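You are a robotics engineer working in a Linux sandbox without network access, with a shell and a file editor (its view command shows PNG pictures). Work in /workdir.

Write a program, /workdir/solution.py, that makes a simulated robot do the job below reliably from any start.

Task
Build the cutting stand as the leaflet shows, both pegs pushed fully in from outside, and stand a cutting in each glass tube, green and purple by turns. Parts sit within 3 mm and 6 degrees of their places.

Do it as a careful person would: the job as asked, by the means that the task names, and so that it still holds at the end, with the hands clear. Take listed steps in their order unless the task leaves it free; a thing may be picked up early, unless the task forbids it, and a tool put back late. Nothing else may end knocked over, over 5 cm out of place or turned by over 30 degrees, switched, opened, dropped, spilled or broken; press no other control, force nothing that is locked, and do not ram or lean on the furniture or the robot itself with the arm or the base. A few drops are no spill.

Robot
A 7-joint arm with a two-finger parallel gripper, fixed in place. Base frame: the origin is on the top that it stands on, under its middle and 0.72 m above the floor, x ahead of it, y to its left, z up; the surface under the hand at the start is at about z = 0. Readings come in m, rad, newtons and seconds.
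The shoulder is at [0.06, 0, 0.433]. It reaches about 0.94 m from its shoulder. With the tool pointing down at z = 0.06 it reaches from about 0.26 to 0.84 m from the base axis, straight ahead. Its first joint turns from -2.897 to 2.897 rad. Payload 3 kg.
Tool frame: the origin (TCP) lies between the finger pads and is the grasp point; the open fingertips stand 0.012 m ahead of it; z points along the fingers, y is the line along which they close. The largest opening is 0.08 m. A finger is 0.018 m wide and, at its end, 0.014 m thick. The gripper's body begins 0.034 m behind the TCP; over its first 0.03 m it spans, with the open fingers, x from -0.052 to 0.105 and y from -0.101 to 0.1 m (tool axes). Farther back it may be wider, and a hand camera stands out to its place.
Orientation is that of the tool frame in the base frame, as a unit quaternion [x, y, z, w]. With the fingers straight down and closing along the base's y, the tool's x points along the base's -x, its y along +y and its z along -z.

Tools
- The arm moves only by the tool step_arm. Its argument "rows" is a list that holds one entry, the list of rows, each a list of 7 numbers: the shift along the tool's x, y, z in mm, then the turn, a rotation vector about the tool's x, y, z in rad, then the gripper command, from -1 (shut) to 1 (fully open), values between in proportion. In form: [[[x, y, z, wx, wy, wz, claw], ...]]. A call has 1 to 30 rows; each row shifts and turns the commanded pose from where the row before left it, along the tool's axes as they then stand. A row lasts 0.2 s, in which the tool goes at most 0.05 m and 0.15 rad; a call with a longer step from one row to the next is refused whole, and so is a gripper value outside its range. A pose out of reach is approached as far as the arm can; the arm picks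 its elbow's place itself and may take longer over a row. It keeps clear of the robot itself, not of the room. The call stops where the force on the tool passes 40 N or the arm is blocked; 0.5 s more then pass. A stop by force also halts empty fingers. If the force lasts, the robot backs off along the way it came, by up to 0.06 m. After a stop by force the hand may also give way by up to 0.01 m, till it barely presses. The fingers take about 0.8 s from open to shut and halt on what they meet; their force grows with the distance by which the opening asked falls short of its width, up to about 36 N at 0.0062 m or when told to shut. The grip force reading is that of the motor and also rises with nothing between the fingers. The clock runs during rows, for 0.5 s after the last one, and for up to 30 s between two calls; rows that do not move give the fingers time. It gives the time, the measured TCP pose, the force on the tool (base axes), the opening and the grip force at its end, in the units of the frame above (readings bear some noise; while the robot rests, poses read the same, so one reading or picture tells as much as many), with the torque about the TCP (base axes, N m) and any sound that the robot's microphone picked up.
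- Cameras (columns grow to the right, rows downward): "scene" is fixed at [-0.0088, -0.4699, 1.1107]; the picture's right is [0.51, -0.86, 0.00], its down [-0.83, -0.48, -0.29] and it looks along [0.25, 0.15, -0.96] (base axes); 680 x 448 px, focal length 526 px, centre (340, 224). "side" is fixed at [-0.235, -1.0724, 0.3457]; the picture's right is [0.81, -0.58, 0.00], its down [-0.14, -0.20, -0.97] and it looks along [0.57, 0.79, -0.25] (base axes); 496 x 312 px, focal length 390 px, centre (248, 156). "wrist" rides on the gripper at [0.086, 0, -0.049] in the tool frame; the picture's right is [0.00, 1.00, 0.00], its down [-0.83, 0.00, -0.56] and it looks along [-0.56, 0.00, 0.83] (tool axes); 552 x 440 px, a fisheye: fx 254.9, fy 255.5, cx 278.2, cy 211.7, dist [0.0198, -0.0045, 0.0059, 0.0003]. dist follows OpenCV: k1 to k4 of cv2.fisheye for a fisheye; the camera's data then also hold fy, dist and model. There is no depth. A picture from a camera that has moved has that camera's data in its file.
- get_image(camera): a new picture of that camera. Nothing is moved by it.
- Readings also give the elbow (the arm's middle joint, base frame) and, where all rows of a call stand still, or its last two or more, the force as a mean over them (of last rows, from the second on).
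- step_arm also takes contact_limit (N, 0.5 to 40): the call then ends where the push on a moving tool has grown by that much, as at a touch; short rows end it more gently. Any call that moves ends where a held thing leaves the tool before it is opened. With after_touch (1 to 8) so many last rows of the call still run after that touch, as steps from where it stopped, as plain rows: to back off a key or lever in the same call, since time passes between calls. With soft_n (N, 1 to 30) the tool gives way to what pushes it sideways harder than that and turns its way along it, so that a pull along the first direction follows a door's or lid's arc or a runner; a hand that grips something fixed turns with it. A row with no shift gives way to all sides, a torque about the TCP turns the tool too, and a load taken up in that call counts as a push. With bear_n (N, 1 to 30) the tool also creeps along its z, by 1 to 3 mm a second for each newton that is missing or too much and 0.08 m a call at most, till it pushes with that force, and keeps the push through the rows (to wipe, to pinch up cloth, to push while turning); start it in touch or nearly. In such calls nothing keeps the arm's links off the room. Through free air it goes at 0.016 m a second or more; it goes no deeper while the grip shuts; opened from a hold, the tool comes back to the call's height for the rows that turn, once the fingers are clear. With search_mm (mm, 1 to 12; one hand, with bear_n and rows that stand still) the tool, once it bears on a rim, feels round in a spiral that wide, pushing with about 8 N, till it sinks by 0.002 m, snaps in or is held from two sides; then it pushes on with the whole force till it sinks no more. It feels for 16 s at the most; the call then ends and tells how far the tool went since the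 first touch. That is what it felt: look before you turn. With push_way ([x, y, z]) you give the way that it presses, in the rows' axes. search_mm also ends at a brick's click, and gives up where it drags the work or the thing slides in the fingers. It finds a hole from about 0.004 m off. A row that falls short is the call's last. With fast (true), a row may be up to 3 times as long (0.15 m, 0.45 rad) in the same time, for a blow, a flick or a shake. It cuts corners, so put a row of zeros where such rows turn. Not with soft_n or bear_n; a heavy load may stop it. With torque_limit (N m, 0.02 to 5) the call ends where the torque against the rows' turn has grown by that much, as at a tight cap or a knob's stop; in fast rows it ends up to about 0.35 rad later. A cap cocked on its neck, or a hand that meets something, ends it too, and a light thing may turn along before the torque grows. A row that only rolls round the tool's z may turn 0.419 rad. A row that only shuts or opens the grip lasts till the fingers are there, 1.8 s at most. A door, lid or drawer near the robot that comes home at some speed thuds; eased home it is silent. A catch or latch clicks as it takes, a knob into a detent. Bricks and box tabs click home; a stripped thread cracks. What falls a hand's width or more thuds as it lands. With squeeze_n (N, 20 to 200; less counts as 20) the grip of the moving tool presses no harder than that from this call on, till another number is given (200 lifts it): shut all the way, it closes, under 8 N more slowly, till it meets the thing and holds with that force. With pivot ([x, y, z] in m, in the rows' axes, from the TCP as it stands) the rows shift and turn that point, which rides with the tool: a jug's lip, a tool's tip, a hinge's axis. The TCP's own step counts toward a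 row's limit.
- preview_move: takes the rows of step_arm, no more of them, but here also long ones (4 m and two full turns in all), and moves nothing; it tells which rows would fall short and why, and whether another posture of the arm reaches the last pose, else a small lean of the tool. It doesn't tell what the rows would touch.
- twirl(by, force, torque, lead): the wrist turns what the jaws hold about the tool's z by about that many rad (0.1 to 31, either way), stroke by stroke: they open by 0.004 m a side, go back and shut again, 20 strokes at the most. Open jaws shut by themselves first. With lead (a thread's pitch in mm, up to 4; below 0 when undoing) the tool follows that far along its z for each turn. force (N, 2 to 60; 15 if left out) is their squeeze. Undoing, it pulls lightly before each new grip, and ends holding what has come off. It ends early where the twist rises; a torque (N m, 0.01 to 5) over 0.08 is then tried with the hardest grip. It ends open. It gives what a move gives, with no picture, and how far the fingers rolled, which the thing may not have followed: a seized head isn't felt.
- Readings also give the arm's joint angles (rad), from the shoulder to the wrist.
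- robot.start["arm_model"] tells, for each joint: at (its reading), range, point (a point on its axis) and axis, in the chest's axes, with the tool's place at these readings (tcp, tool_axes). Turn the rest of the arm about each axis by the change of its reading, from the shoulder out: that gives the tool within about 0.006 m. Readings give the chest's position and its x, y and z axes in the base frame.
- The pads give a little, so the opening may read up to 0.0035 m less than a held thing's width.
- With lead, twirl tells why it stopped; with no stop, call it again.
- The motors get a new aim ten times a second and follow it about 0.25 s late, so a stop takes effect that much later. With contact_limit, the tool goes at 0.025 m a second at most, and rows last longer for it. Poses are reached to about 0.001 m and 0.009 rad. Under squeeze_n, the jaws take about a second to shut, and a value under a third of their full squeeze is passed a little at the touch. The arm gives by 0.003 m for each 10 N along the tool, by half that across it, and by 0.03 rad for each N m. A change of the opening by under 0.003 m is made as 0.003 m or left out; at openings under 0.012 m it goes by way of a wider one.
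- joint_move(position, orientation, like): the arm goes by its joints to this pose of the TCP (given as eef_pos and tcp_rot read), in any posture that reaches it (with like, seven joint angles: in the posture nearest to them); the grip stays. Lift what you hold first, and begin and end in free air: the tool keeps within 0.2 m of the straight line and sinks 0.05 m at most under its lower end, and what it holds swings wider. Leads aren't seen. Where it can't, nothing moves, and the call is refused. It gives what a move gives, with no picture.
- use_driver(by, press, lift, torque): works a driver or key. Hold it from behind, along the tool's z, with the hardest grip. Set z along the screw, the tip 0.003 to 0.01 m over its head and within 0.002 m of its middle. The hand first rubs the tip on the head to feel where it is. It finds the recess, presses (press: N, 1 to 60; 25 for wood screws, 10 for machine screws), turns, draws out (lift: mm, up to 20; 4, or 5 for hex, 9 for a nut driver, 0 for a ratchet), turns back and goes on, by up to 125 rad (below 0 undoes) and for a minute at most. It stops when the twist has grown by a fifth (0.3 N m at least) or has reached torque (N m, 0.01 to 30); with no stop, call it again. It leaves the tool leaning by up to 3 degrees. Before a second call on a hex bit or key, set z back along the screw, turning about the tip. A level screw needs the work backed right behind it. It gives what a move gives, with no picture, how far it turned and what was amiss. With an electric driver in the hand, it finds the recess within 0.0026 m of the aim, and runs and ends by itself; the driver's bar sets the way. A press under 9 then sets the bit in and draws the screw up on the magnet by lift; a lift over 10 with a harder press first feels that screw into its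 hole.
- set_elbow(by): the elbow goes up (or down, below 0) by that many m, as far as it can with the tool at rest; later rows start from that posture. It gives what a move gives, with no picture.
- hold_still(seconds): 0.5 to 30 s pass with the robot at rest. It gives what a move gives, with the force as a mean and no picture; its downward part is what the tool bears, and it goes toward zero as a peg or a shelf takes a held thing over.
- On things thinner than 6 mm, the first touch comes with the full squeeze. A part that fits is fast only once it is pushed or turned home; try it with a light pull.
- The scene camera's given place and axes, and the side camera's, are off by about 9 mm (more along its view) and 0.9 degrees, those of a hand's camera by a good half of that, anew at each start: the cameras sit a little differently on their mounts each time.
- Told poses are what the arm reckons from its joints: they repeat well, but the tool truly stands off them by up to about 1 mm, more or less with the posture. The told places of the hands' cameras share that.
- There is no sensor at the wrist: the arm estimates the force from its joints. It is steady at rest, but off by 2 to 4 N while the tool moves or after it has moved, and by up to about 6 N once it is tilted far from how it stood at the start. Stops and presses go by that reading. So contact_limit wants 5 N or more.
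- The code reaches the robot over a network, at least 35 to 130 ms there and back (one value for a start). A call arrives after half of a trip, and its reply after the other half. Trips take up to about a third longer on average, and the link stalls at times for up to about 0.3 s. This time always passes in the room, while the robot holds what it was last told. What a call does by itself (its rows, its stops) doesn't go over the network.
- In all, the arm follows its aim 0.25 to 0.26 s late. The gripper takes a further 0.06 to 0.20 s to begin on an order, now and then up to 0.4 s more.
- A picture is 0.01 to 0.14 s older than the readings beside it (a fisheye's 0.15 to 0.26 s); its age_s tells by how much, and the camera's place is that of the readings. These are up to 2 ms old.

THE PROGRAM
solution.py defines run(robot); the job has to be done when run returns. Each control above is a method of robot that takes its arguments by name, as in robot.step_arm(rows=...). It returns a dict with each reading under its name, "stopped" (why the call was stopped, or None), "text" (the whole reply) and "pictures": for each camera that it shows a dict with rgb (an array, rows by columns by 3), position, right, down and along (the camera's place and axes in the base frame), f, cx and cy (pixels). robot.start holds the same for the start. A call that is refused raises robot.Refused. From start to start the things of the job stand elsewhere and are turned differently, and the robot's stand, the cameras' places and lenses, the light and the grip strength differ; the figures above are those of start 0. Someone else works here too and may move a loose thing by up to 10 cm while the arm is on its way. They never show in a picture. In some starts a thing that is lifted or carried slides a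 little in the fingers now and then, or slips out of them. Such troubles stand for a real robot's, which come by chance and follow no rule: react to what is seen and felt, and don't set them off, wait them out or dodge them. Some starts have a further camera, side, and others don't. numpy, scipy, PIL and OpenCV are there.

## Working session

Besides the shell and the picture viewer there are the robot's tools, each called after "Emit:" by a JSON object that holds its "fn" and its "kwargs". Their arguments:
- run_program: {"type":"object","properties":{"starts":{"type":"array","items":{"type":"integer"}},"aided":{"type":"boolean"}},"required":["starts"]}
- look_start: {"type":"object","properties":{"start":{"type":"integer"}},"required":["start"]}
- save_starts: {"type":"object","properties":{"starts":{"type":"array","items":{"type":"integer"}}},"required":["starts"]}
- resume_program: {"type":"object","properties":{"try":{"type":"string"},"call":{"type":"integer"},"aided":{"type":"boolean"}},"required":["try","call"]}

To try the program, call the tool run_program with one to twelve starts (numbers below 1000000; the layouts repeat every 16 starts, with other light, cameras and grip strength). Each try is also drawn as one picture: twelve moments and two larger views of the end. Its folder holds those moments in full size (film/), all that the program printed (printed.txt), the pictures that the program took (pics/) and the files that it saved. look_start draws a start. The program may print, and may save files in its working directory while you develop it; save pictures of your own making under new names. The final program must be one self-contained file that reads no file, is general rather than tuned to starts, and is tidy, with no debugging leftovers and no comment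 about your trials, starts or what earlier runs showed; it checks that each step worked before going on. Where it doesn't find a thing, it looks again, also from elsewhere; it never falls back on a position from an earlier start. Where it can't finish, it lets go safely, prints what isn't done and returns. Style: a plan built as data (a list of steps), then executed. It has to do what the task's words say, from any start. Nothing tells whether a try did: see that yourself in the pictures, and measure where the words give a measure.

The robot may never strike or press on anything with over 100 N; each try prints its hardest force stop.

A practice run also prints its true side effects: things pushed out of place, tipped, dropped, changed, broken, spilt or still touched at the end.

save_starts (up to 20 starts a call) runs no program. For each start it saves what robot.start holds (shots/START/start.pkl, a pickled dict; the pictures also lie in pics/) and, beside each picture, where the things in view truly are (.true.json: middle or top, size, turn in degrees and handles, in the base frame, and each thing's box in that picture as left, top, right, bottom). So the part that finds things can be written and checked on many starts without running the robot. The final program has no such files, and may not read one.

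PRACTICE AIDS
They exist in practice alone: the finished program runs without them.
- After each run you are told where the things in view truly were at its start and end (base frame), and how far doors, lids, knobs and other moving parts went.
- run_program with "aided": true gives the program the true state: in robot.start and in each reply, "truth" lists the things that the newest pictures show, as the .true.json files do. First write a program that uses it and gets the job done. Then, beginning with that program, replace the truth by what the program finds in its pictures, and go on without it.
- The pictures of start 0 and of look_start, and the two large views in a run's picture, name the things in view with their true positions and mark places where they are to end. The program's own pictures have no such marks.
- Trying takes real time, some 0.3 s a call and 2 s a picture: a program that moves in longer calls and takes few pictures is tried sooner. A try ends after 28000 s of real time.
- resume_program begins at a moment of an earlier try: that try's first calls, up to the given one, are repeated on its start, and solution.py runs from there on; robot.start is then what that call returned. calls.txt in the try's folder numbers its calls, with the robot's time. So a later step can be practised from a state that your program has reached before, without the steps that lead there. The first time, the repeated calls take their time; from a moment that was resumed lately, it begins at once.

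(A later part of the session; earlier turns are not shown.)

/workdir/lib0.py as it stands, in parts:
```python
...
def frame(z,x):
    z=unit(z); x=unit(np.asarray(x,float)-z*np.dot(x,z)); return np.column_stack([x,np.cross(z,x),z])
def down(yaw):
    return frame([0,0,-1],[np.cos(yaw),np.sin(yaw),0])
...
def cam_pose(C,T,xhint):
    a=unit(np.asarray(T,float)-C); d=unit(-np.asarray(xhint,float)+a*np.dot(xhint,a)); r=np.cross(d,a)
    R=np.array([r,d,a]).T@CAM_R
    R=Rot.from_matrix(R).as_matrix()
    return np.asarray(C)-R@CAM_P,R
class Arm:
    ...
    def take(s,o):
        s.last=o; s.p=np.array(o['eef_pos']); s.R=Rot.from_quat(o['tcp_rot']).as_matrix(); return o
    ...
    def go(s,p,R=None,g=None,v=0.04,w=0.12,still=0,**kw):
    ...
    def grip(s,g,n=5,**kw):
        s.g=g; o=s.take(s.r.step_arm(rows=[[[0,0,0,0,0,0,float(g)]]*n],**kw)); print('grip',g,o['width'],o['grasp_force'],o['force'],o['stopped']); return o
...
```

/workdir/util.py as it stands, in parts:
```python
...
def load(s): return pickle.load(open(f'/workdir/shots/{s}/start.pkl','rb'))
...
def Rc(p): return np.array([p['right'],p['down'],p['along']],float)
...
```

View /workdir/v/a.png

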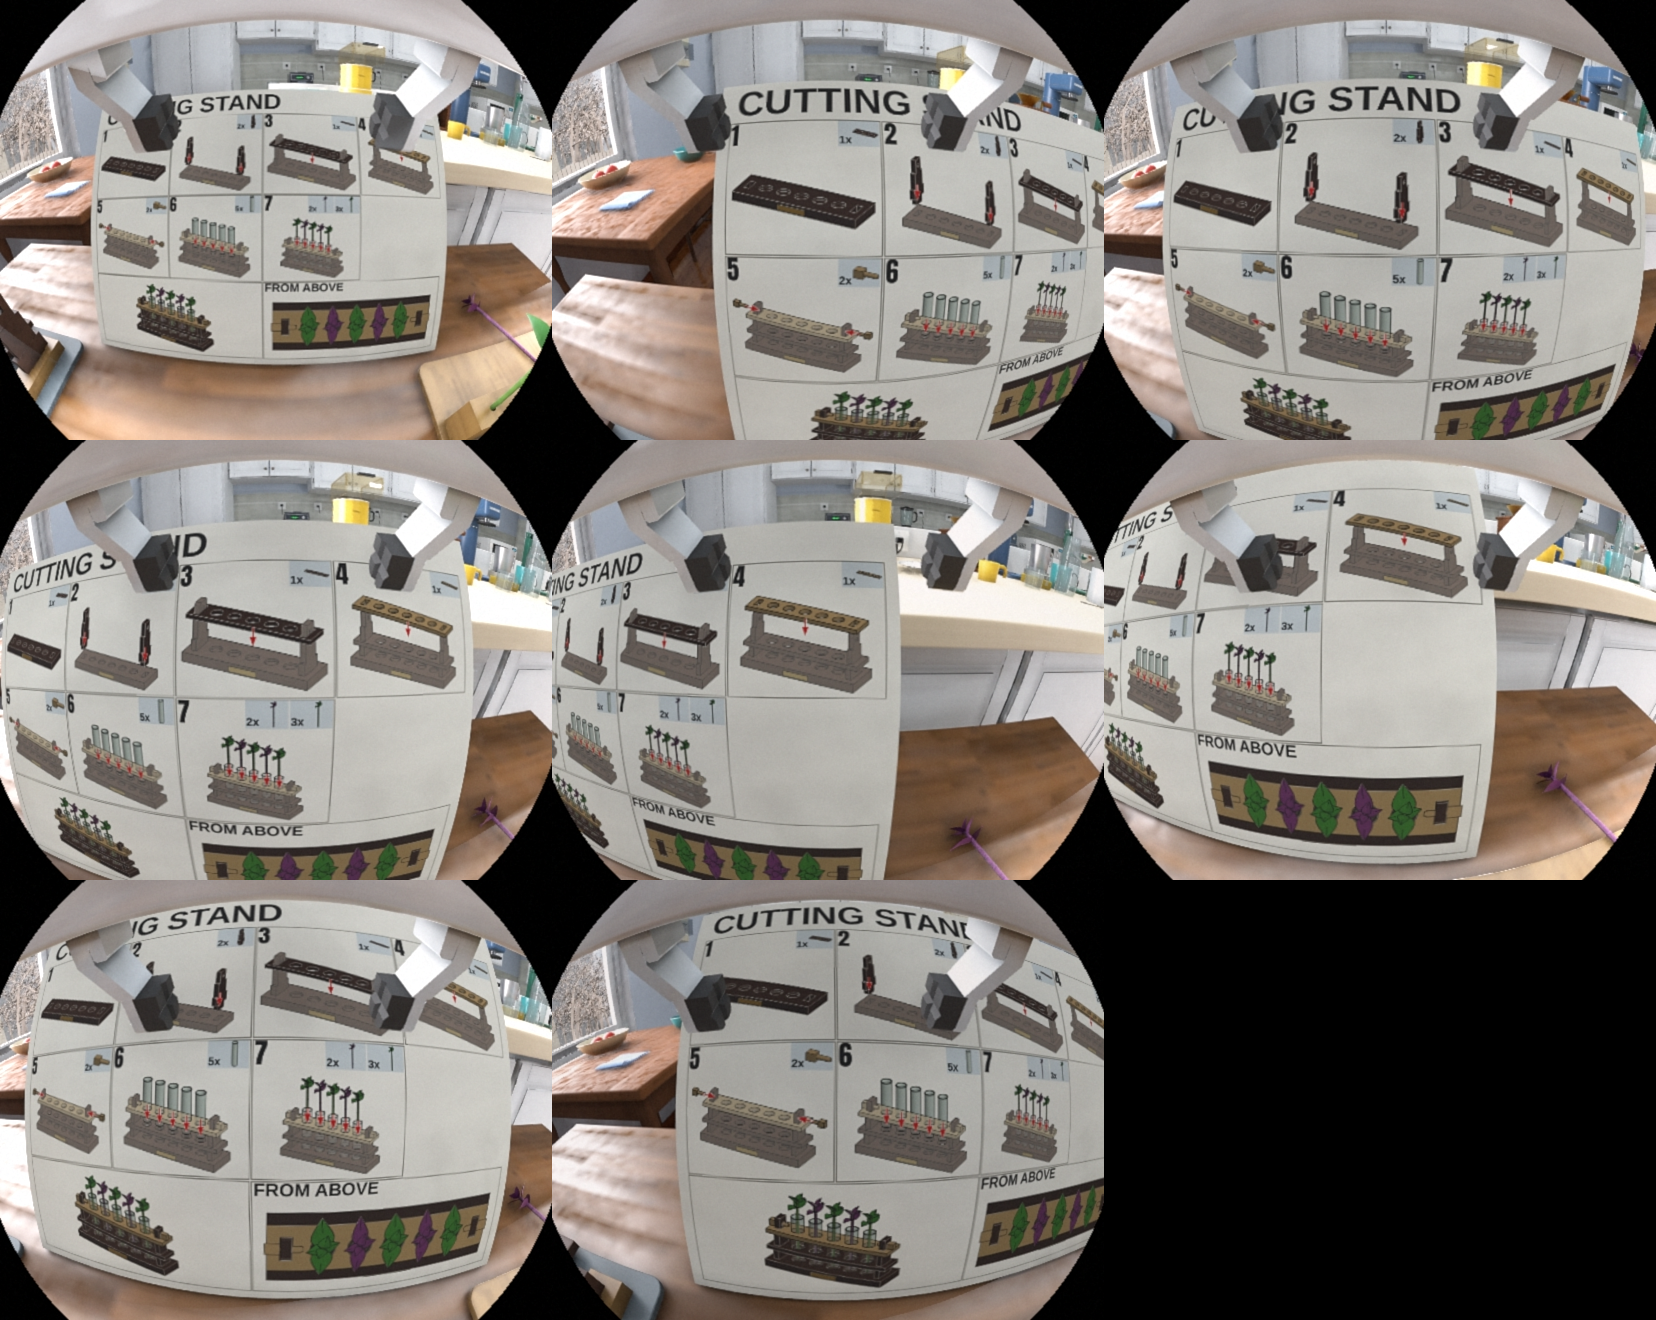

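View /workdir/v/b.png

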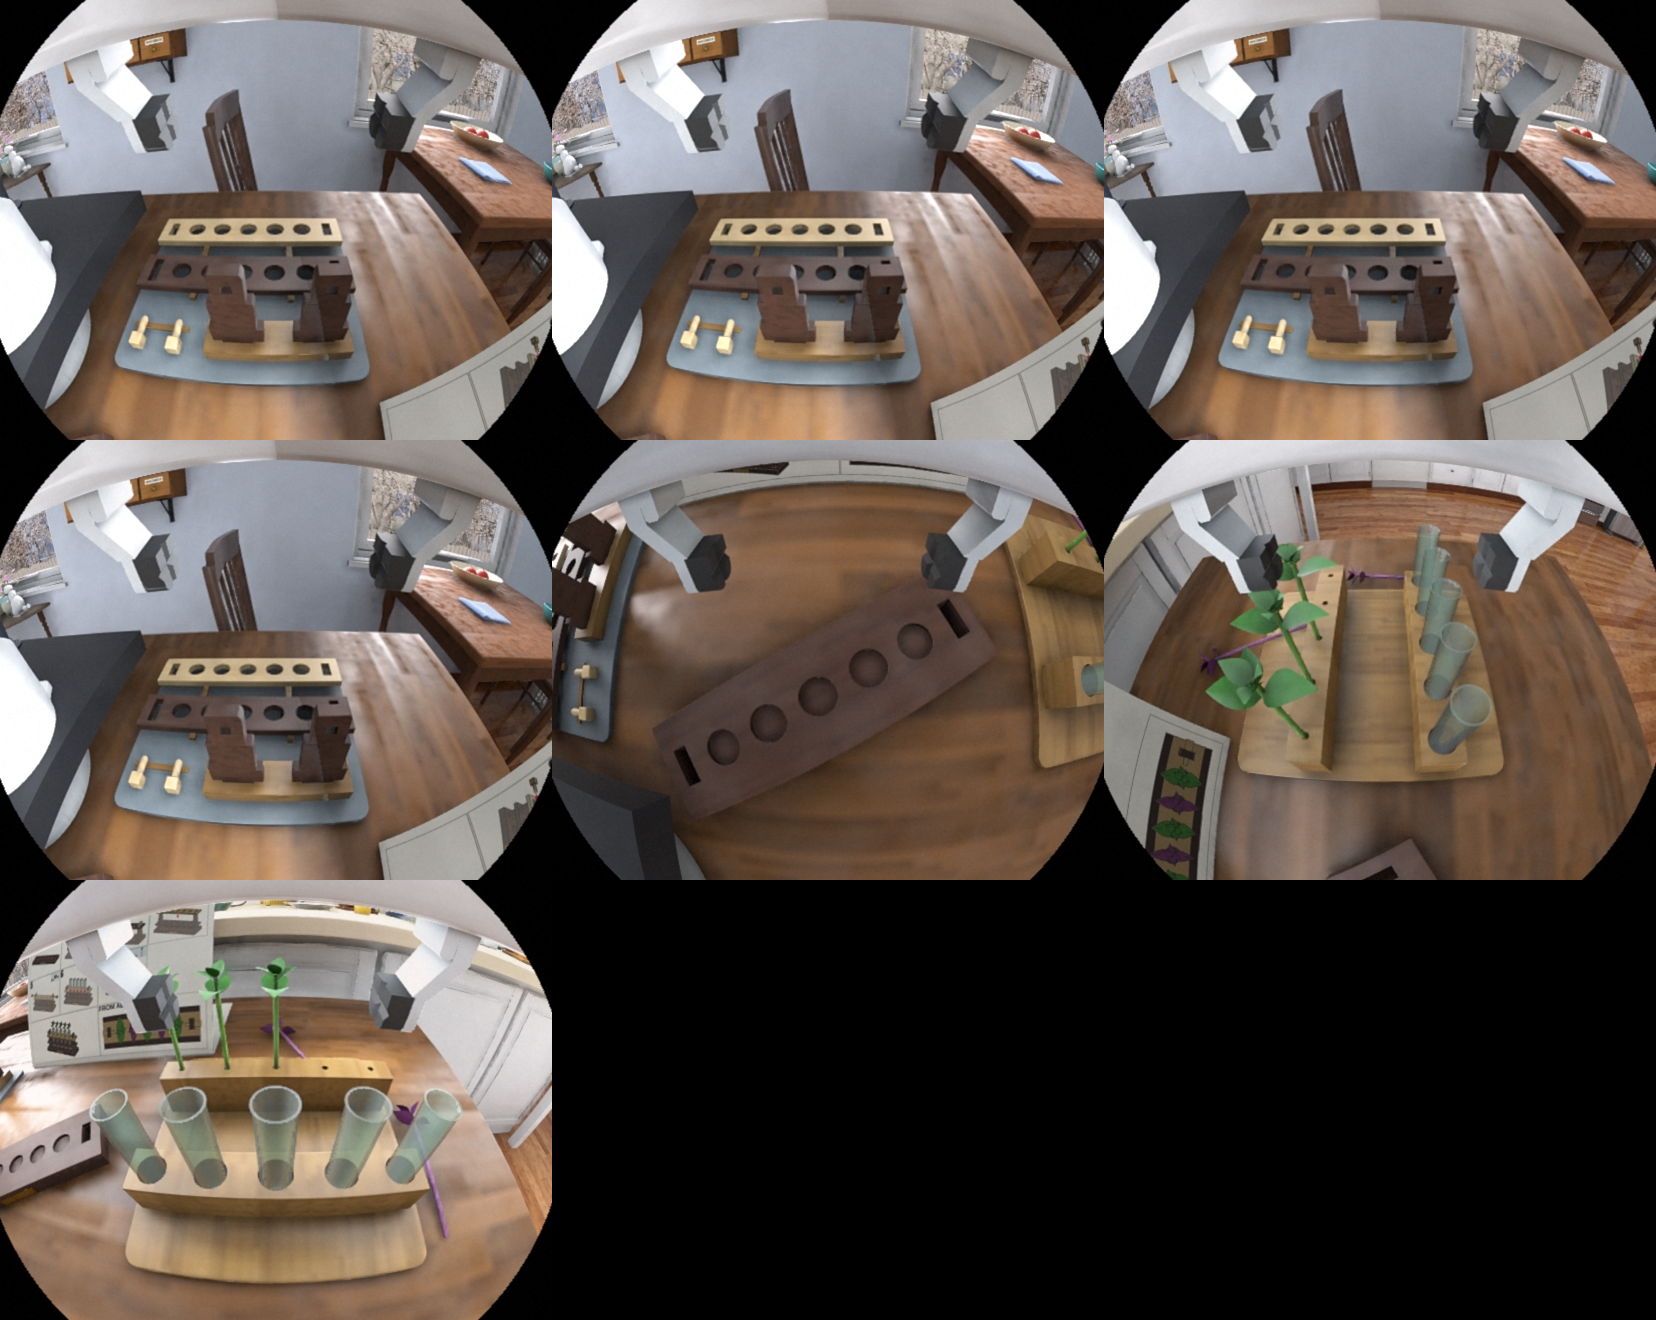

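```bash
cd /workdir; cat > kin.py <<'EOF'
import numpy as np
from scipy.spatial.transform import Rotation as Rot
SHOULDER=np.array([0.06,0.0,0.433])
UPPER,FORE,ELBOW_OFF,WRIST_OFF,HAND=0.316,0.384,0.0825,0.088,0.207
Q_LO=np.array([-2.862,-1.727,-2.862,0.105,-2.862,-0.575,-3.647])
Q_HI=np.array([2.862,1.727,2.862,3.036,2.862,3.124,2.076])
def _rot(axis,a):
    c,s=np.cos(a),np.sin(a); R=np.zeros(a.shape+(3,3)); i,j=(axis+1)%3,(axis+2)%3
    R[...,axis,axis]=1; R[...,i,i]=R[...,j,j]=c; R[...,j,i]=s; R[...,i,j]=-s
    return R
def fk(q):
    """frames of the links"""
    q=np.asarray(q,float)
    R1=_rot(2,q[...,0]); R2=R1@_rot(1,q[...,1]); R3=R2@_rot(2,q[...,2])
    R4=R3@_rot(1,q[...,3]); R5=R4@_rot(2,q[...,4]); R6=R5@_rot(1,q[...,5]); R7=R6@_rot(2,q[...,6])
    s=np.broadcast_to(SHOULDER,q.shape[:-1]+(3,))
    e=s+R3@np.array([ELBOW_OFF,0,UPPER]); w=e+R4@np.array([-ELBOW_OFF,0,FORE])
    f=w+R6@np.array([-WRIST_OFF,0,0]); t=f+R7[...,2]*HAND
    return np.stack([R1,R2,R3,R4,R5,R6,R7],-3),np.stack([s,s,e,e,w,w,t],-2)
def ik(p,R,q7):
    """All postures for a tool pose at the given last joint angles."""
    R6=R@_rot(2,-q7); w=p-HAND*R[:,2]+WRIST_OFF*R6[...,0]
    d=w-SHOULDER; L2=(d*d).sum(-1)
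    a,b=np.hypot(UPPER,ELBOW_OFF),np.hypot(FORE,ELBOW_OFF)
    with np.errstate(invalid='ignore'):
        q4=np.arccos((L2-a*a-b*b)/(2*a*b))+np.arctan2(ELBOW_OFF,UPPER)+np.arctan2(ELBOW_OFF,FORE)
        u=np.einsum('nji,j->ni',_rot(1,q4),np.array([ELBOW_OFF,0,UPPER]))+np.array([-ELBOW_OFF,0,FORE])
        d6=np.einsum('nji,nj->ni',R6,d)
        r=np.hypot(d6[:,0],d6[:,2]); ph=np.arctan2(-d6[:,0],d6[:,2]); ac=np.arccos(u[:,2]/r)
    out=[]
    for sg in (1,-1):
        q6=(ph+sg*ac-1.27+np.pi)%(2*np.pi)-np.pi+1.27
        d5=np.einsum('nij,nj->ni',_rot(1,q6),d6)
        q5=(np.arctan2(u[:,1],u[:,0])-np.arctan2(d5[:,1],d5[:,0])+np.pi)%(2*np.pi)-np.pi
        R3=R6@_rot(1,-q6)@_rot(2,-q5)@_rot(1,-q4)
        for s2 in (1,-1):
            q2=s2*np.arccos(np.clip(R3[:,2,2],-1,1))
            q1=np.arctan2(s2*R3[:,1,2],s2*R3[:,0,2]); q3=np.arctan2(s2*R3[:,2,1],-s2*R3[:,2,0])
            out.append(np.stack([q1,q2,q3,q4,q5,q6,q7],-1))
    q=np.concatenate(out)
    return q[((q>Q_LO)&(q<Q_HI)).all(-1)]
EOF
python3 -c "
from kin import *
from util import *
import glob
np.set_printoptions(precision=4,suppress=True,linewidth=160)
obs=[load(k) for k in range(6)]+[pickle.load(open(f,'rb'))['obs'] for f in sorted(glob.glob('runs/002_start0/*.pkl'))[::2]]
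for s in obs:
    q=np.array(s['joint angles']); R,P=fk(q); Rt=Rot.from_quat(s['tcp_rot']).as_matrix()
    sol=ik(np.array(s['eef_pos']),Rt,np.array([q[6]]))
    print((P[6]-s['eef_pos'])*1000,Rot.from_matrix(R[6].T@Rt).as_rotvec(),(P[3]-s['elbow'])*1000,np.abs(sol-q).max(1).min() if len(sol) else None)
p=obs[-1]
for f in sorted(glob.glob('runs/002_start0/*.pkl')):
    d=pickle.load(open(f,'rb')); s=d['obs'];c=d['pic']; Rt=Rot.from_quat(s['tcp_rot']).as_matrix()
    print(Rt.T@(c['position']-s['eef_pos']),(Rc(c)@Rt).ravel(),c['age_s'])
"
```

```text
[ 0.0162 -0.0349  0.2083] [-0.0002 -0.0005  0.0007] [-0.4686 -0.3866 -0.234 ] 0.0013184646386018573
[-0.0345 -0.7573  0.1165] [ 0.0012 -0.0003 -0.002 ] [-0.5844 -0.3818  0.188 ] 0.003772170988682707
[-0.43   -0.5077  0.1219] [-0.0016 -0.0001 -0.001 ] [ 0.4643 -0.4311 -0.5827] 0.003350737208900778
[-0.1006  0.6834  1.1567] [0.0023 0.0009 0.001 ] [-0.6306 -0.4378  0.2248] 0.00696715904262879
[-0.0671  0.1672 -0.4868] [-0.0009 -0.0002  0.001 ] [0.529  0.3231 0.5383] 0.0011180905179798417
[-0.0467  0.7713 -0.3073] [-0.0003  0.0004  0.0037] [ 0.1571  0.295  -0.1984] 0.0065490766326872455Traceback (most recent call last):
  File "<string>", line 8, in <module>
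    q=np.array(s['joint angles']); R,P=fk(q); Rt=Rot.from_quat(s['tcp_rot']).as_matrix()
               ~^^^^^^^^^^^^^^^^
KeyError: 'joint angles'
```

```bash
cd /workdir; python3 -c "
from kin import *
from util import *
import glob
np.set_printoptions(precision=4,suppress=True,linewidth=160)
for f in sorted(glob.glob('runs/002_start0/*.pkl'))[:1]:
    d=pickle.load(open(f,'rb')); s=d['obs'];c=d['pic']; print({k:v for k,v in s.items() if k!='truth'}); print({k:v for k,v in c.items() if k!='rgb'})
for k in range(16):
    s=load(k);c=s['pictures']['wrist']; Rt=Rot.from_quat(s['tcp_rot']).as_matrix()
    print(Rt.T@(c['position']-s['eef_pos']),(Rc(c)@Rt).ravel(),c['age_s'])
"
```

```text
{'stopped': None, 'text': 'taken', 'taken': ''}
{'position': array([ 0.2881, -0.2502,  0.2625]), 'right': array([0.0001, 1.    , 0.0028]), 'down': array([ 0.5045, -0.0025,  0.8634]), 'along': array([ 0.8634,  0.0013, -0.5045]), 'f': 254.9, 'cx': 278.2, 'cy': 211.7, 'fy': 255.5, 'dist': array([ 0.0198, -0.0045,  0.0059,  0.0003]), 'model': 'fisheye', 'age_s': 0.263}
[ 0.0864 -0.0007 -0.0496] [ 0.0023  1.      0.0013 -0.827   0.0026 -0.562  -0.562   0.0002  0.827 ] 0.253
[ 0.0867  0.0002 -0.0495] [-0.0014  1.     -0.0007 -0.8272 -0.0016 -0.562  -0.562  -0.0002  0.8272] 0.231
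[ 0.085  -0.0007 -0.0479] [ 0.0009  1.      0.0024 -0.8279  0.0022 -0.5609 -0.5609 -0.0015  0.8279] 0.229
[ 0.086  -0.001  -0.0495] [ 0.0005  1.     -0.001  -0.8274 -0.0001 -0.5616 -0.5616  0.0011  0.8274] 0.192
[ 0.0858  0.0007 -0.0491] [ 0.0005  1.      0.0003 -0.8273  0.0006 -0.5619 -0.5619  0.      0.8273] 0.196
[ 0.0867  0.0005 -0.0493] [ 0.0006  1.      0.0006 -0.8264  0.0009 -0.563  -0.563  -0.0002  0.8265] 0.24
[ 0.0868  0.0004 -0.0493] [-0.0018  1.      0.0005 -0.8261 -0.0012 -0.5636 -0.5636 -0.0014  0.8261] 0.248
[ 0.0869 -0.0008 -0.0496] [-0.0011  1.     -0.0015 -0.8267 -0.0018 -0.5626 -0.5626  0.0005  0.8267] 0.173
[ 0.0866 -0.0004 -0.0496] [-0.0004  1.     -0.0011 -0.8262 -0.0009 -0.5633 -0.5633  0.0007  0.8263] 0.204
[ 0.0862  0.0008 -0.0493] [-0.0009  1.     -0.0005 -0.8261 -0.001  -0.5635 -0.5635 -0.0001  0.8261] 0.218
[ 0.0858  0.0008 -0.0492] [ 0.0009  1.     -0.0017 -0.8276 -0.0002 -0.5614 -0.5614  0.002   0.8276] 0.219
[ 0.0852  0.0003 -0.0494] [ 0.0008  1.      0.0001 -0.827   0.0007 -0.5622 -0.5622  0.0004  0.827 ] 0.169
[ 0.087   0.0005 -0.0492] [ 0.0015  1.      0.0005 -0.8273  0.0015 -0.5618 -0.5618  0.0004  0.8273] 0.181
[ 0.0857  0.0011 -0.0492] [-0.0009  1.     -0.0008 -0.8273 -0.0012 -0.5618 -0.5618  0.0001  0.8273] 0.168
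[ 0.0856  0.0008 -0.0496] [ 0.0005  1.      0.0005 -0.8262  0.0006 -0.5633 -0.5633 -0.0001  0.8262] 0.206
[ 0.0854  0.0003 -0.0496] [-0.0007  1.      0.0005 -0.8272 -0.0003 -0.562  -0.562  -0.0009  0.8272] 0.2
```

```bash
cd /workdir; cat >> lib0.py <<'EOF'
LOG=[]
def best_q(p,R,qc):
    q=ik(np.asarray(p,float),R,np.linspace(-3.6,2.05,120))
    if not len(q): return None
    m=np.minimum(q-Q_LO,Q_HI-q)
    Rs,P=fk(q)
    c=np.abs(q-qc).sum(1)*0.1+(np.maximum(0.4-m,0)**2).sum(1)*10-P[:,3,2]*3
    return q[c.argmin()]
def jm(a,p,R,q=None):
    if q is None: q=best_q(p,R,np.array(a.last['joint angles']))
    if q is None: print('no ik',p); return False
    try:
        o=a.take(a.r.joint_move(position=[float(x) for x in p],orientation=[float(x) for x in Rot.from_matrix(R).as_quat()],like=[float(x) for x in q]))
    except a.r.Refused as e:
        print('refused',p,e); return False
    print('jm',np.asarray(p),'err mm',(a.p-p)*1000,'deg',np.degrees(Rot.from_matrix(a.R@R.T).as_rotvec()),'F',o['force'],'dq',np.array(o['joint angles'])-q,'t',o['time_s'],o['stopped'])
    return True
def snap(a,name,cam='wrist'):
    o=a.take(a.r.hold_still(seconds=0.5))
    p=a.r.get_image(camera=cam)['pictures'][cam]
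    LOG.append(dict(name=name,pic=p,obs={k:v for k,v in o.items() if k!='pictures'}))
    pickle.dump(LOG,open('log.pkl','wb'))
EOF
cat kin.py lib0.py > solution.py; cat >> solution.py <<'EOF'
def ring(a,name,T,dist,views,zsafe=0.28):
    T=np.array(T,float)
    for az,el in views:
        az,el=np.radians([az,el]); h=np.array([np.cos(az),np.sin(az),0])
        C=T+dist*(h*np.cos(el)+np.array([0,0,np.sin(el)]))
        p,R=cam_pose(C,T,h+np.array([0,0,-1e-3]) if el>1.2 else h*np.sin(el)-np.array([0,0,np.cos(el)]))
        q=best_q(p,R,np.array(a.last['joint angles']))
        if q is None: print('no ik',name,az,el); continue
        up=np.array([p[0],p[1],max(zsafe,p[2])]); qu=ik(up,R,np.linspace(-3.6,2.05,200))
        if not len(qu): continue
        qu=qu[np.abs(qu-q).sum(1).argmin()]
        if not jm(a,up,R,qu): continue
        a.go(p,R); snap(a,f'{name}_{np.degrees(az):.0f}_{np.degrees(el):.0f}'); a.go(up,R)
def run(robot):
    a=Arm(robot)
    a.go(a.p+[0,0,0.15])
    for nm,R in [('side',frame([1,0,0],[0,1,0])),('front',frame([1,0,0],[0,0,-1])),('back',frame([1,0,0],[0,0,1]))]:
        if jm(a,[0.56,0.0,0.72],R): snap(a,'hand_'+nm,'scene')
    jm(a,[0.45,0.15,0.45],down(np.pi))
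    u=43
    ring(a,'rails',[0.653,0.293,0.025],0.2,[(u+180,89),(u+180,60),(u+90,60),(u+90,89),(u,75)])
    ring(a,'peg',[0.495,0.27,0.015],0.135,[(u+180,89),(u+180,55),(u+90,50),(u+90,89),(u+135,60),(u+45,65)],0.25)
    ring(a,'ends',[0.586,0.17,0.08],0.17,[(u+180,35),(u+90,45),(u+180,70),(u+135,50),(u+90,85)])
    ring(a,'base',[0.346,0.054,0.022],0.17,[(u+90,89),(u+90,60),(u,70),(u+180,89)])
    a.go([0.4,0.15,0.3]); 
    for g in (1,0.5,0,-0.4,-0.7,-1):
        a.grip(g,2); snap(a,f'fing{g}')
EOF
```

```text
(no output)
```

Emit:
{"fn": "run_program", "kwargs": {"starts": [7]}}

```text
start 7: the program ran to its end; ended at 173 s after 125 calls; force stops 2, the hardest at 127 N; side effects: none; picture: runs/003_start7/film.png
truly, at the start (base frame, m): cutting stand base middle [0.346, 0.054, 0.011], turned -139.0 degrees; stand end middle [0.613, 0.14, 0.067], turned -137.0 degrees; cross peg middle [0.48, 0.286, 0.015], turned 72.0 degrees; stand end middle [0.559, 0.199, 0.067], turned -137.0 degrees; cross peg middle [0.511, 0.253, 0.015], turned 72.0 degrees; lower rail middle [0.621, 0.264, 0.02], turned -47.0 degrees; top rail middle [0.685, 0.323, 0.02], turned -47.0 degrees; glass tube middle [0.194, -0.12, 0.066], turned -135.0 degrees; mint cutting middle [0.36, -0.255, 0.013], turned -139.0 degrees; glass tube middle [0.158, -0.156, 0.066], turned -135.0 degrees; inch plant cutting middle [0.171, -0.309, 0.086], turned -135.0 degrees; glass tube middle [0.123, -0.191, 0.066], turned -135.0 degrees; mint cutting middle [0.305, -0.313, 0.013], turned 174.0 degrees; glass tube middle [0.088, -0.226, 0.066], turned -135.0 degrees; inch plant cutting middle [0.1, -0.327, 0.013], turned 129.0 degrees; glass tube middle [0.053, -0.262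, 0.066], turned -135.0 degrees
truly, at the end (base frame, m): cutting stand base middle [0.346, 0.054, 0.011], turned -139.0 degrees; stand end middle [0.613, 0.14, 0.067], turned -137.0 degrees; cross peg middle [0.48, 0.286, 0.015], turned 83.0 degrees; stand end middle [0.559, 0.199, 0.067], turned -137.0 degrees; cross peg middle [0.511, 0.253, 0.015], turned 83.0 degrees; lower rail middle [0.621, 0.264, 0.02], turned -47.0 degrees; top rail middle [0.685, 0.323, 0.02], turned -47.0 degrees; glass tube middle [0.194, -0.12, 0.066], turned -135.0 degrees; mint cutting middle [0.36, -0.255, 0.013], turned -139.0 degrees; glass tube middle [0.158, -0.156, 0.066], turned -135.0 degrees; inch plant cutting middle [0.171, -0.309, 0.086], turned -135.0 degrees; glass tube middle [0.123, -0.191, 0.066], turned -135.0 degrees; mint cutting middle [0.305, -0.313, 0.013], turned 174.0 degrees; glass tube middle [0.088, -0.226, 0.066], turned -135.0 degrees; inch plant cutting middle [0.1, -0.327, 0.013], turned 129.0 degrees; glass tube middle [0.053, -0.262, 0.066], turned -135.0 degrees
.0484 0.0008] F [-0.1, 0.4, -1.0] dq [ 0.0176 -0.0004 -0.0197 -0.002  -0.0023  0.0021 -0.0007] t 128.4 None
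go [0.3748 0.0232 0.1039] err mm [ 0.4426 -0.2615 -0.3833] deg [-0.1225  0.205  -0.2849] F [-0.5, -0.1, -0.3] w 0.0801 q [-0.127, 0.396, 0.07, 2.609, 0.606, 0.67, 0.19] t 130.1
go [0.3748 0.0232 0.28  ] err mm [-1.4574  0.1385 -0.3   ] deg [-0.1469 -0.4546  0.1101] F [-1.8, 0.3, -0.8] w 0.0801 q [-0.127, -0.176, 0.014, 2.69, 0.408, 1.119, 0.431] t 132.9
jm [0.3441 0.0561 0.28  ] err mm [ 0.0221 -0.0612 -0.2   ] deg [-0.0442  0.0674  0.0789] F [-0.3, 0.8, -0.4] dq [-0.0125  0.0017  0.0161 -0.0023  0.0115  0.0014 -0.0087] t 134.4 None
go [0.3441 0.0561 0.1141] err mm [-0.0779  0.4388  0.0406] deg [0.2153 0.0795 0.1779] F [-2.4, 0.7, -0.6] w 0.0801 q [-0.075, 0.286, 0.286, 2.957, 0.272, -0.052, 0.749] t 136.1
go [0.3441 0.0561 0.28  ] err mm [-0.3779  0.3388 -0.2   ] deg [-0.0426 -0.1739 -0.4396] F [-0.5, 0.6, -1.6] w 0.0801 q [-0.11, -0.548, 0.363, 3.012, 0.38, 0.719, 0.733] t 139.2
jm [0.3363 0.045  0.28  ] err mm [-0.0385 -0.1905 -0.2   ] deg [0.1233 0.1652 0.1779] F [-0.7, 1.1, -0.1] dq [ 0.0104 -0.0073 -0.0094 -0.0007 -0.0097 -0.0057  0.007 ] t 142.9 None
go [0.3363 0.045  0.1132] err mm [0.7615 0.2095 0.6498] deg [-0.1486 -0.3086 -0.102 ] F [-0.3, 0.6, 0.7] w 0.0801 q [2.868, -0.372, -2.761, 2.651, 2.859, 0.058, -0.398] t 145.1
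go [0.3363 0.045  0.28  ] err mm [-0.7385 -0.5905 -0.1   ] deg [ 0.0518  0.1523 -0.1944] F [-1.2, -0.3, -1.4] w 0.0801 q [1.208, -0.367, -0.997, 2.691, 2.737, -0.469, -0.192] t 148.2
jm [0.3768 0.0828 0.28  ] err mm [-0.3385  0.0426 -0.2   ] deg [ 0.0925 -0.2237 -0.282 ] F [0.9, 2.0, -0.7] dq [-0.1155  0.0053  0.1146  0.0035  0.0114 -0.0071 -0.006 ] t 153.0 None
go [0.3768 0.0828 0.1039] err mm [-1.0385 -0.1574  0.3167] deg [-0.1347  0.1112  0.232 ] F [0.1, 1.9, 0.2] w 0.0801 q [0.935, 0.496, -0.508, 2.536, 0.072, 0.726, -0.408] t 154.6
go [0.3768 0.0828 0.28  ] err mm [ 1.6615 -0.0574 -0.2   ] deg [-0.0718 -0.0171 -0.1331] F [0.2, 0.8, -1.2] w 0.0801 q [1.012, -0.093, -0.651, 2.559, -0.272, 1.22, -0.199] t 157.4
go [0.4  0.15 0.3 ] err mm [-0.3  0.9 -0.5] deg [-0.1945  0.1949  0.0465] F [0.5, -0.2, -0.6] w 0.0801 q [1.063, 0.017, -0.574, 2.386, -0.14, 1.311, -0.187] t 158.6
grip 1 0.0801 0.1 [0.6, -0.3, -0.4] None
grip 0.5 0.0598 0.1 [0.6, -0.3, -0.4] None
grip 0 0.0399 0.0 [0.5, -0.3, -0.3] None
grip -0.4 0.0241 0.1 [0.6, -0.3, -0.3] None
grip -0.7 0.0119 0.1 [0.6, -0.3, -0.4] None
grip -1 0.0 15.8 [0.6, -0.4, -0.3] None
```

```bash
cd /workdir; cut -c1-190 runs/003_start7/printed.txt | head -56; cat > sheet.py <<'EOF'
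import pickle,sys,numpy as np
from PIL import Image,ImageDraw
def sheet(ims,out,cols=3,names=None):
    w=max(i.shape[1] for i in ims);h=max(i.shape[0] for i in ims)
    W=Image.new('RGB',(w*min(cols,len(ims)),h*((len(ims)+cols-1)//cols)))
    for i,im in enumerate(ims):
        W.paste(Image.fromarray(np.ascontiguousarray(im)),((i%cols)*w,(i//cols)*h))
        if names: ImageDraw.Draw(W).text(((i%cols)*w+3,(i//cols)*h+3),str(names[i]),fill=(255,255,0))
    W.save(out)
EOF
python3 -c "
from sheet import *
L=pickle.load(open('runs/003_start7/log.pkl','rb'))
print([(i,l['name']) for i,l in enumerate(L)])
sheet([l['pic']['rgb'] for l in L if l['name'].startswith('hand')],'v/a.png',2)
"
```

```text
go [0.5336 0.0122 0.4792] err mm [-0.6 -0.4 -0.1] deg [0. 0. 0.] F [-1.4, 0.7, -1.2] w 0.0801 q [0.044, -0.258, -0.016, 2.229, -0.007, 1.171, 0.03] t 1.4
jm [0.56 0.   0.72] err mm [ 0.2  0.1 -0.1] deg [-0.      0.1146  0.1146] F [-0.8, 0.4, 1.8] dq [-0.0249 -0.01    0.021   0.0068 -0.0355  0.0119  0.0488] t 5.5 None
jm [0.56 0.   0.72] err mm [-0.4 -0.6  0.1] deg [0.    0.081 0.   ] F [-0.3, 0.3, 1.7] dq [-0.0238 -0.0092  0.0175  0.0052 -0.0252  0.0098  0.0372] t 9.5 None
jm [0.56 0.   0.72] err mm [0.2 0.1 0.4] deg [ 0.     -0.     -0.1621] F [-0.8, 0.0, 1.4] dq [ 0.0055  0.0034 -0.0041 -0.0035  0.0042 -0.0046 -0.0085] t 15.7 None
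jm [0.45 0.15 0.45] err mm [-0.1  0.  -0.3] deg [-0.2292 -0.1146 -0.2292] F [0.2, 0.2, 0.0] dq [ 0.0114  0.0035 -0.0079  0.0008 -0.0084 -0.0034  0.0112] t 20.8 None
no ik rails 3.8920842319473548 1.5533430342749532
jm [0.64   0.2808 0.28  ] err mm [ 0.0315  0.3521 -0.2   ] deg [-0.1004  0.0724 -0.035 ] F [-0.5, 0.1, -0.5] dq [ 0.0085 -0.0009 -0.0096 -0.0015  0.0052  0.001  -0.0038] t 23.2 None
go [0.64   0.2808 0.143 ] err mm [0.7315 0.0521 0.8599] deg [-0.0584 -0.0341 -0.0335] F [0.3, -0.5, -0.9] w 0.0801 q [0.182, 0.766, 0.297, 1.744, -0.34, 0.754, -0.084] t 24.6
go [0.64   0.2808 0.28  ] err mm [-0.3685 -0.4479  0.2   ] deg [-0.0584 -0.0341 -0.0335] F [-0.6, 0.6, -0.4] w 0.0801 q [0.134, 0.52, 0.365, 1.765, -0.243, 0.97, -0.145] t 27.2
jm [0.6408 0.306  0.28  ] err mm [-0.2479  0.6685 -0.5   ] deg [-0.1835 -0.2422 -0.0768] F [-0.1, -0.3, 0.6] dq [ 0.0273 -0.0041 -0.0294 -0.0005  0.0129 -0.0025 -0.0036] t 30.0 None
go [0.6408 0.306  0.143 ] err mm [-0.6479  0.0685  0.6599] deg [-0.1058  0.2237 -0.0662] F [-1.4, 0.4, -0.2] w 0.0801 q [0.222, 0.771, 0.274, 1.744, -0.192, 0.682, 1.393] t 31.6
go [0.6408 0.306  0.28  ] err mm [-0.2479 -0.9315 -0.1   ] deg [ 0.4193 -0.0047 -0.0855] F [-0.5, 0.1, -1.9] w 0.0801 q [0.182, 0.522, 0.321, 1.766, -0.105, 0.894, 1.353] t 34.2
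jm [0.6814 0.2625 0.28  ] err mm [0.3997 0.6556 0.    ] deg [ 0.159  -0.1084  0.2329] F [-2.3, 0.5, -0.3] dq [ 0.0005  0.0029 -0.0005 -0.0036 -0.0017  0.0009 -0.0041] t 35.6 None
go [0.6814 0.2625 0.1369] err mm [-0.5003 -1.0444  0.2213] deg [ 0.0082  0.1483 -0.2143] F [-0.8, 0.1, -0.4] w 0.0801 q [0.087, 0.972, 0.253, 1.388, 0.335, 1.108, 0.888] t 37.0
go [0.6814 0.2625 0.28  ] err mm [-0.1003  0.3556  0.1   ] deg [-0.1461 -0.0954  0.0785] F [-1.0, 0.1, -1.2] w 0.0801 q [0.07, 0.731, 0.267, 1.424, 0.346, 1.292, 0.967] t 39.6
jm [0.6432 0.2839 0.28  ] err mm [ 0.0562  0.1978 -0.2   ] deg [ 0.1194 -0.0637  0.0922] F [-0.6, 0.8, 0.7] dq [-0.0236  0.0075  0.0231 -0.001  -0.0308  0.0013  0.0199] t 46.1 None
go [0.6432 0.2839 0.1436] err mm [-0.5438 -0.2022 -0.5297] deg [-0.0271 -0.      0.0814] F [-1.8, 0.2, -0.6] w 0.0801 q [0.005, 0.75, 0.38, 1.988, -0.606, 0.171, -3.058] t 47.5
go [0.6432 0.2839 0.28  ] err mm [-0.1438  0.2978  1.3   ] deg [-0.0271 -0.      0.0814] F [-1.6, 0.8, -0.6] w 0.0801 q [-0.208, 0.478, 0.649, 2.063, -0.398, 0.398, -3.204] t 50.1
jm [0.5263 0.2992 0.25  ] err mm [-0.2852  0.0261  0.    ] deg [-0.2263  0.0753 -0.0744] F [1.2, 0.8, -0.9] dq [ 0.0087 -0.0007 -0.0094 -0.0012  0.0044  0.0023 -0.0014] t 55.2 None
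go [0.5263 0.2992 0.0619] err mm [ 1.0148  0.5261 -0.0886] deg [-0.0533  0.0254  0.0093] F [0.4, 1.3, -0.4] w 0.0801 q [0.417, 0.967, 0.208, 1.573, -0.278, 1.213, 0.016] t 56.8
go [0.5263 0.2992 0.25  ] err mm [-1.0852  0.2261  0.8   ] deg [ 0.1414 -0.1692 -0.0374] F [0.5, 1.3, -1.0] w 0.0801 q [0.38, 0.595, 0.26, 1.679, -0.206, 1.468, -0.026] t 59.6
jm [0.5018 0.2763 0.25  ] err mm [-0.1607 -0.4044  0.1   ] deg [-0.1457 -0.1176 -0.0792] F [-0.8, 1.7, -0.8] dq [-0.0213  0.0001  0.0203  0.0014 -0.0146 -0.0022  0.0126] t 61.6 None
stopped stopped in row 5: the force on the tool passed its limit at 86 N (the readings are from after the stop); the commanded pose is now the measured one
go [0.5018 0.2763 0.0778] err mm [ 1.1393  1.2956 14.3069] deg [-0.2522 -0.1605 -0.038 ] F [-0.9, 0.3, 3.0] w 0.0801 q [0.471, 0.611, 0.066, 2.257, -0.155, 0.264, -0.075] t 63.4
go [0.5018 0.2763 0.25  ] err mm [ 0.2393 -1.2044  0.2   ] deg [ 0.4938  0.1343 -0.0747] F [-0.7, 0.9, -1.1] w 0.0801 q [0.375, 0.206, 0.176, 2.339, -0.042, 0.586, -0.168] t 66.0
jm [0.4975 0.2673 0.25  ] err mm [0.252  0.1324 0.    ] deg [-0.1736  0.1271  0.0196] F [-0.7, 0.5, -1.4] dq [-0.0258  0.0008  0.0255 -0.0043 -0.0068  0.0048  0.0048] t 69.0 None
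go [0.4975 0.2673 0.0784] err mm [ 0.252   0.4324 -0.1598] deg [ 0.2006 -0.1604  0.0432] F [-0.5, 0.0, 0.2] w 0.0801 q [0.721, 0.642, -0.147, 2.279, -0.061, 0.206, 1.485] t 70.6
go [0.4975 0.2673 0.25  ] err mm [ 0.152  -0.2676  1.2   ] deg [-0.1789  0.1294  0.1246] F [0.6, 0.2, -0.3] w 0.0801 q [0.773, 0.187, -0.206, 2.365, -0.112, 0.581, 1.484] t 73.5
jm [0.5242 0.2387 0.25  ] err mm [-0.0739 -0.8148 -0.2   ] deg [0.0852 0.0791 0.1315] F [-2.0, -0.3, -0.9] dq [ 0.0065  0.0012 -0.0087 -0.0004  0.0026  0.0039 -0.0036] t 75.3 None
stopped stopped in row 5: the force on the tool passed its limit at 127 N (the readings are from after the stop); the commanded pose is now the measured one
go [0.5242 0.2387 0.0619] err mm [ 1.5261  0.4852 52.7114] deg [-0.1332 -0.0655  0.0348] F [-0.5, -0.8, 1.2] w 0.0801 q [0.372, 0.637, -0.021, 2.053, 0.745, 0.855, 0.559] t 76.9
go [0.5242 0.2387 0.25  ] err mm [ 0.1261 -0.1148  0.    ] deg [-0.0894  0.0353  0.0478] F [-1.3, -0.3, -1.8] w 0.0801 q [0.38, 0.332, -0.058, 2.126, 0.634, 1.049, 0.719] t 79.5
jm [0.5097 0.2695 0.25  ] err mm [0.2273 0.3124 0.    ] deg [ 0.0419 -0.0717  0.0486] F [-1.0, -0.4, -1.4] dq [ 0.0271  0.0004 -0.0274  0.0003  0.0106 -0.0021 -0.0108] t 81.1 None
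go [0.5097 0.2695 0.0767] err mm [-0.2727  0.0124 -0.3485] deg [0.0439 0.0428 0.0486] F [-1.4, 1.0, -0.7] w 0.0801 q [0.539, 0.66, 0.002, 2.187, 0.115, 0.361, 0.466] t 82.7
go [0.5097 0.2695 0.25  ] err mm [ 0.0273 -0.5876  0.1   ] deg [ 0.0397  0.0429 -0.0659] F [-0.2, 0.2, -1.5] w 0.0801 q [0.557, 0.236, -0.024, 2.267, 0.07, 0.702, 0.511] t 85.5
jm [0.4943 0.25   0.25  ] err mm [ 0.3983  0.2954 -0.4   ] deg [-0.0322 -0.2279 -0.214 ] F [0.2, 1.3, -1.1] dq [ 0.0205  0.0023 -0.0197  0.0013  0.0036 -0.0057  0.0007] t 88.1 None
go [0.4943 0.25   0.0752] err mm [-0.7017 -0.5046  0.5661] deg [ 0.1283  0.0859 -0.1055] F [-1.7, -0.3, -0.7] w 0.0801 q [0.421, 0.632, 0.133, 2.323, 0.518, 0.122, 1.62] t 89.7
go [0.4943 0.25   0.25  ] err mm [ 0.7983  0.5954 -0.4   ] deg [-0.2746  0.1347  0.3848] F [-0.7, 0.7, -1.3] w 0.0801 q [0.576, 0.15, -0.063, 2.436, 0.304, 0.496, 1.85] t 92.5
jm [0.5557 0.1417 0.28  ] err mm [ 0.3221 -0.1242  0.    ] deg [-0.0367 -0.0434  0.2028] F [0.4, 1.1, -0.1] dq [ 0.0317 -0.0003 -0.0313 -0.0021  0.0097  0.0016 -0.0098] t 97.1 None
go [0.5557 0.1417 0.1622] err mm [-0.7779  0.3758 -0.343 ] deg [-0.0546  0.1151 -0.082 ] F [-1.7, 1.0, -0.5] w 0.0801 q [-0.182, 0.463, 0.496, 2.477, 0.527, -0.077, -1.045] t 98.3
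go [0.5557 0.1417 0.28  ] err mm [-0.2779 -0.2242  0.4   ] deg [ 0.0046 -0.1483  0.1952] F [-0.8, 0.1, -1.0] w 0.0801 q [-0.168, 0.084, 0.471, 2.525, 0.517, 0.244, -0.942] t 100.8
jm [0.5679 0.1894 0.28  ] err mm [-0.0936 -0.4167 -0.2   ] deg [ 0.2357  0.0494 -0.247 ] F [0.0, -0.4, 0.6] dq [-0.0079 -0.0007  0.0071  0.0009  0.0047 -0.0003 -0.0018] t 104.9 None
go [0.5679 0.1894 0.1682] err mm [ 0.1064  0.1833 -0.1931] deg [-0.3639  0.2091  0.2173] F [-0.3, 0.8, 1.2] w 0.0801 q [0.379, 0.44, -0.017, 2.262, -0.442, 0.408, 1.581] t 106.1
go [0.5679 0.1894 0.28  ] err mm [-0.1936 -0.3167 -0.2   ] deg [ 0.0682 -0.2275  0.2754] F [0.2, 0.6, -1.3] w 0.0801 q [0.342, 0.18, 0.042, 2.288, -0.318, 0.625, 1.454] t 108.5
jm [0.5957 0.179  0.28  ] err mm [ 0.6385 -0.0095 -0.2   ] deg [-0.114   0.0829  0.0485] F [-0.3, 0.8, -0.6] dq [-0.0094  0.0018  0.0102 -0.0028 -0.0062  0.0026  0.0025] t 111.7 None
go [0.5957 0.179  0.1712] err mm [-0.1615  0.2905  0.4498] deg [-0.0723 -0.0229  0.0537] F [-0.3, 0.4, -1.7] w 0.0801 q [0.25, 0.559, 0.099, 1.967, -0.202, 0.86, -0.26] t 112.8
go [0.5957 0.179  0.28  ] err mm [-1.1615 -0.0095  0.    ] deg [ 0.2775 -0.2519  0.1488] F [0.3, 0.4, -1.6] w 0.0801 q [0.232, 0.354, 0.126, 1.965, -0.157, 1.056, -0.304] t 115.3
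jm [0.5672 0.1707 0.28  ] err mm [-0.05   -0.4548  0.    ] deg [ 0.2082 -0.2821  0.0593] F [0.0, 0.4, -0.4] dq [ 0.0097 -0.0025 -0.0109  0.0053  0.0057 -0.0095 -0.0077] t 117.1 None
go [0.5672 0.1707 0.1702] err mm [-0.35   -0.1548  0.1286] deg [-0.1308  0.302   0.1577] F [0.2, 0.4, 0.9] w 0.0801 q [0.298, 0.412, 0.019, 2.323, -0.138, 0.319, 0.476] t 118.3
go [0.5672 0.1707 0.28  ] err mm [ 0.45    0.3452 -0.4   ] deg [-0.1158 -0.1619 -0.3017] F [0.2, 2.0, -0.5] w 0.0801 q [0.279, 0.154, 0.051, 2.335, -0.087, 0.559, 0.44] t 120.9
jm [0.6108 0.1434 0.28  ] err mm [ 0.2082 -0.214   0.2   ] deg [ 0.0469 -0.2979 -0.0528] F [-0.3, -0.3, -0.7] dq [-0.0161 -0.0034  0.0185  0.0051 -0.0036 -0.0091  0.0014] t 122.5 None
go [0.6108 0.1434 0.1646] err mm [-1.2918  0.186  -0.7252] deg [-0.1979  0.3236 -0.0467] F [-1.6, 0.2, -0.4] w 0.0801 q [0.11, 0.627, 0.042, 1.885, 0.468, 0.995, 0.639] t 123.9
go [0.6108 0.1434 0.28  ] err mm [-0.0918 -0.814   1.    ] deg [ 0.1469 -0.0681 -0.074 ] F [-0.9, 0.2, -0.6] w 0.0801 q [0.105, 0.41, 0.031, 1.894, 0.436, 1.182, 0.717] t 126.4
jm [0.3748 0.0232 0.28  ] err mm [-0.0574 -0.5615  0.4   ] deg [0.1558 0.0484 0.0008] F [-0.1, 0.4, -1.0] dq [ 0.0176 -0.0004 -0.0197 -0.002  -0.0023  0.0021 -0.0007] t 128.4 None
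go [0.3748 0.0232 0.1039] err mm [ 0.4426 -0.2615 -0.3833] deg [-0.1225  0.205  -0.2849] F [-0.5, -0.1, -0.3] w 0.0801 q [-0.127, 0.396, 0.07, 2.609, 0.606, 0.67, 0.19] t 130.1
go [0.3748 0.0232 0.28  ] err mm [-1.4574  0.1385 -0.3   ] deg [-0.1469 -0.4546  0.1101] F [-1.8, 0.3, -0.8] w 0.0801 q [-0.127, -0.176, 0.014, 2.69, 0.408, 1.119, 0.431] t 132.9
[(0, 'hand_side'), (1, 'hand_front'), (2, 'hand_back'), (3, 'rails_223_60'), (4, 'rails_133_60'), (5, 'rails_133_89'), (6, 'rails_43_75'), (7, 'peg_223_89'), (8, 'peg_223_55'), (9, 'peg_133_50'), (10, 'peg_133_89'), (11, 'peg_178_60'), (12, 'peg_88_65'), (13, 'ends_223_35'), (14, 'ends_133_45'), (15, 'ends_223_70'), (16, 'ends_178_50'), (17, 'ends_133_85'), (18, 'base_133_89'), (19, 'base_133_60'), (20, 'base_43_70'), (21, 'base_223_89'), (22, 'fing1'), (23, 'fing0.5'), (24, 'fing0'), (25, 'fing-0.4'), (26, 'fing-0.7'), (27, 'fing-1')]
```

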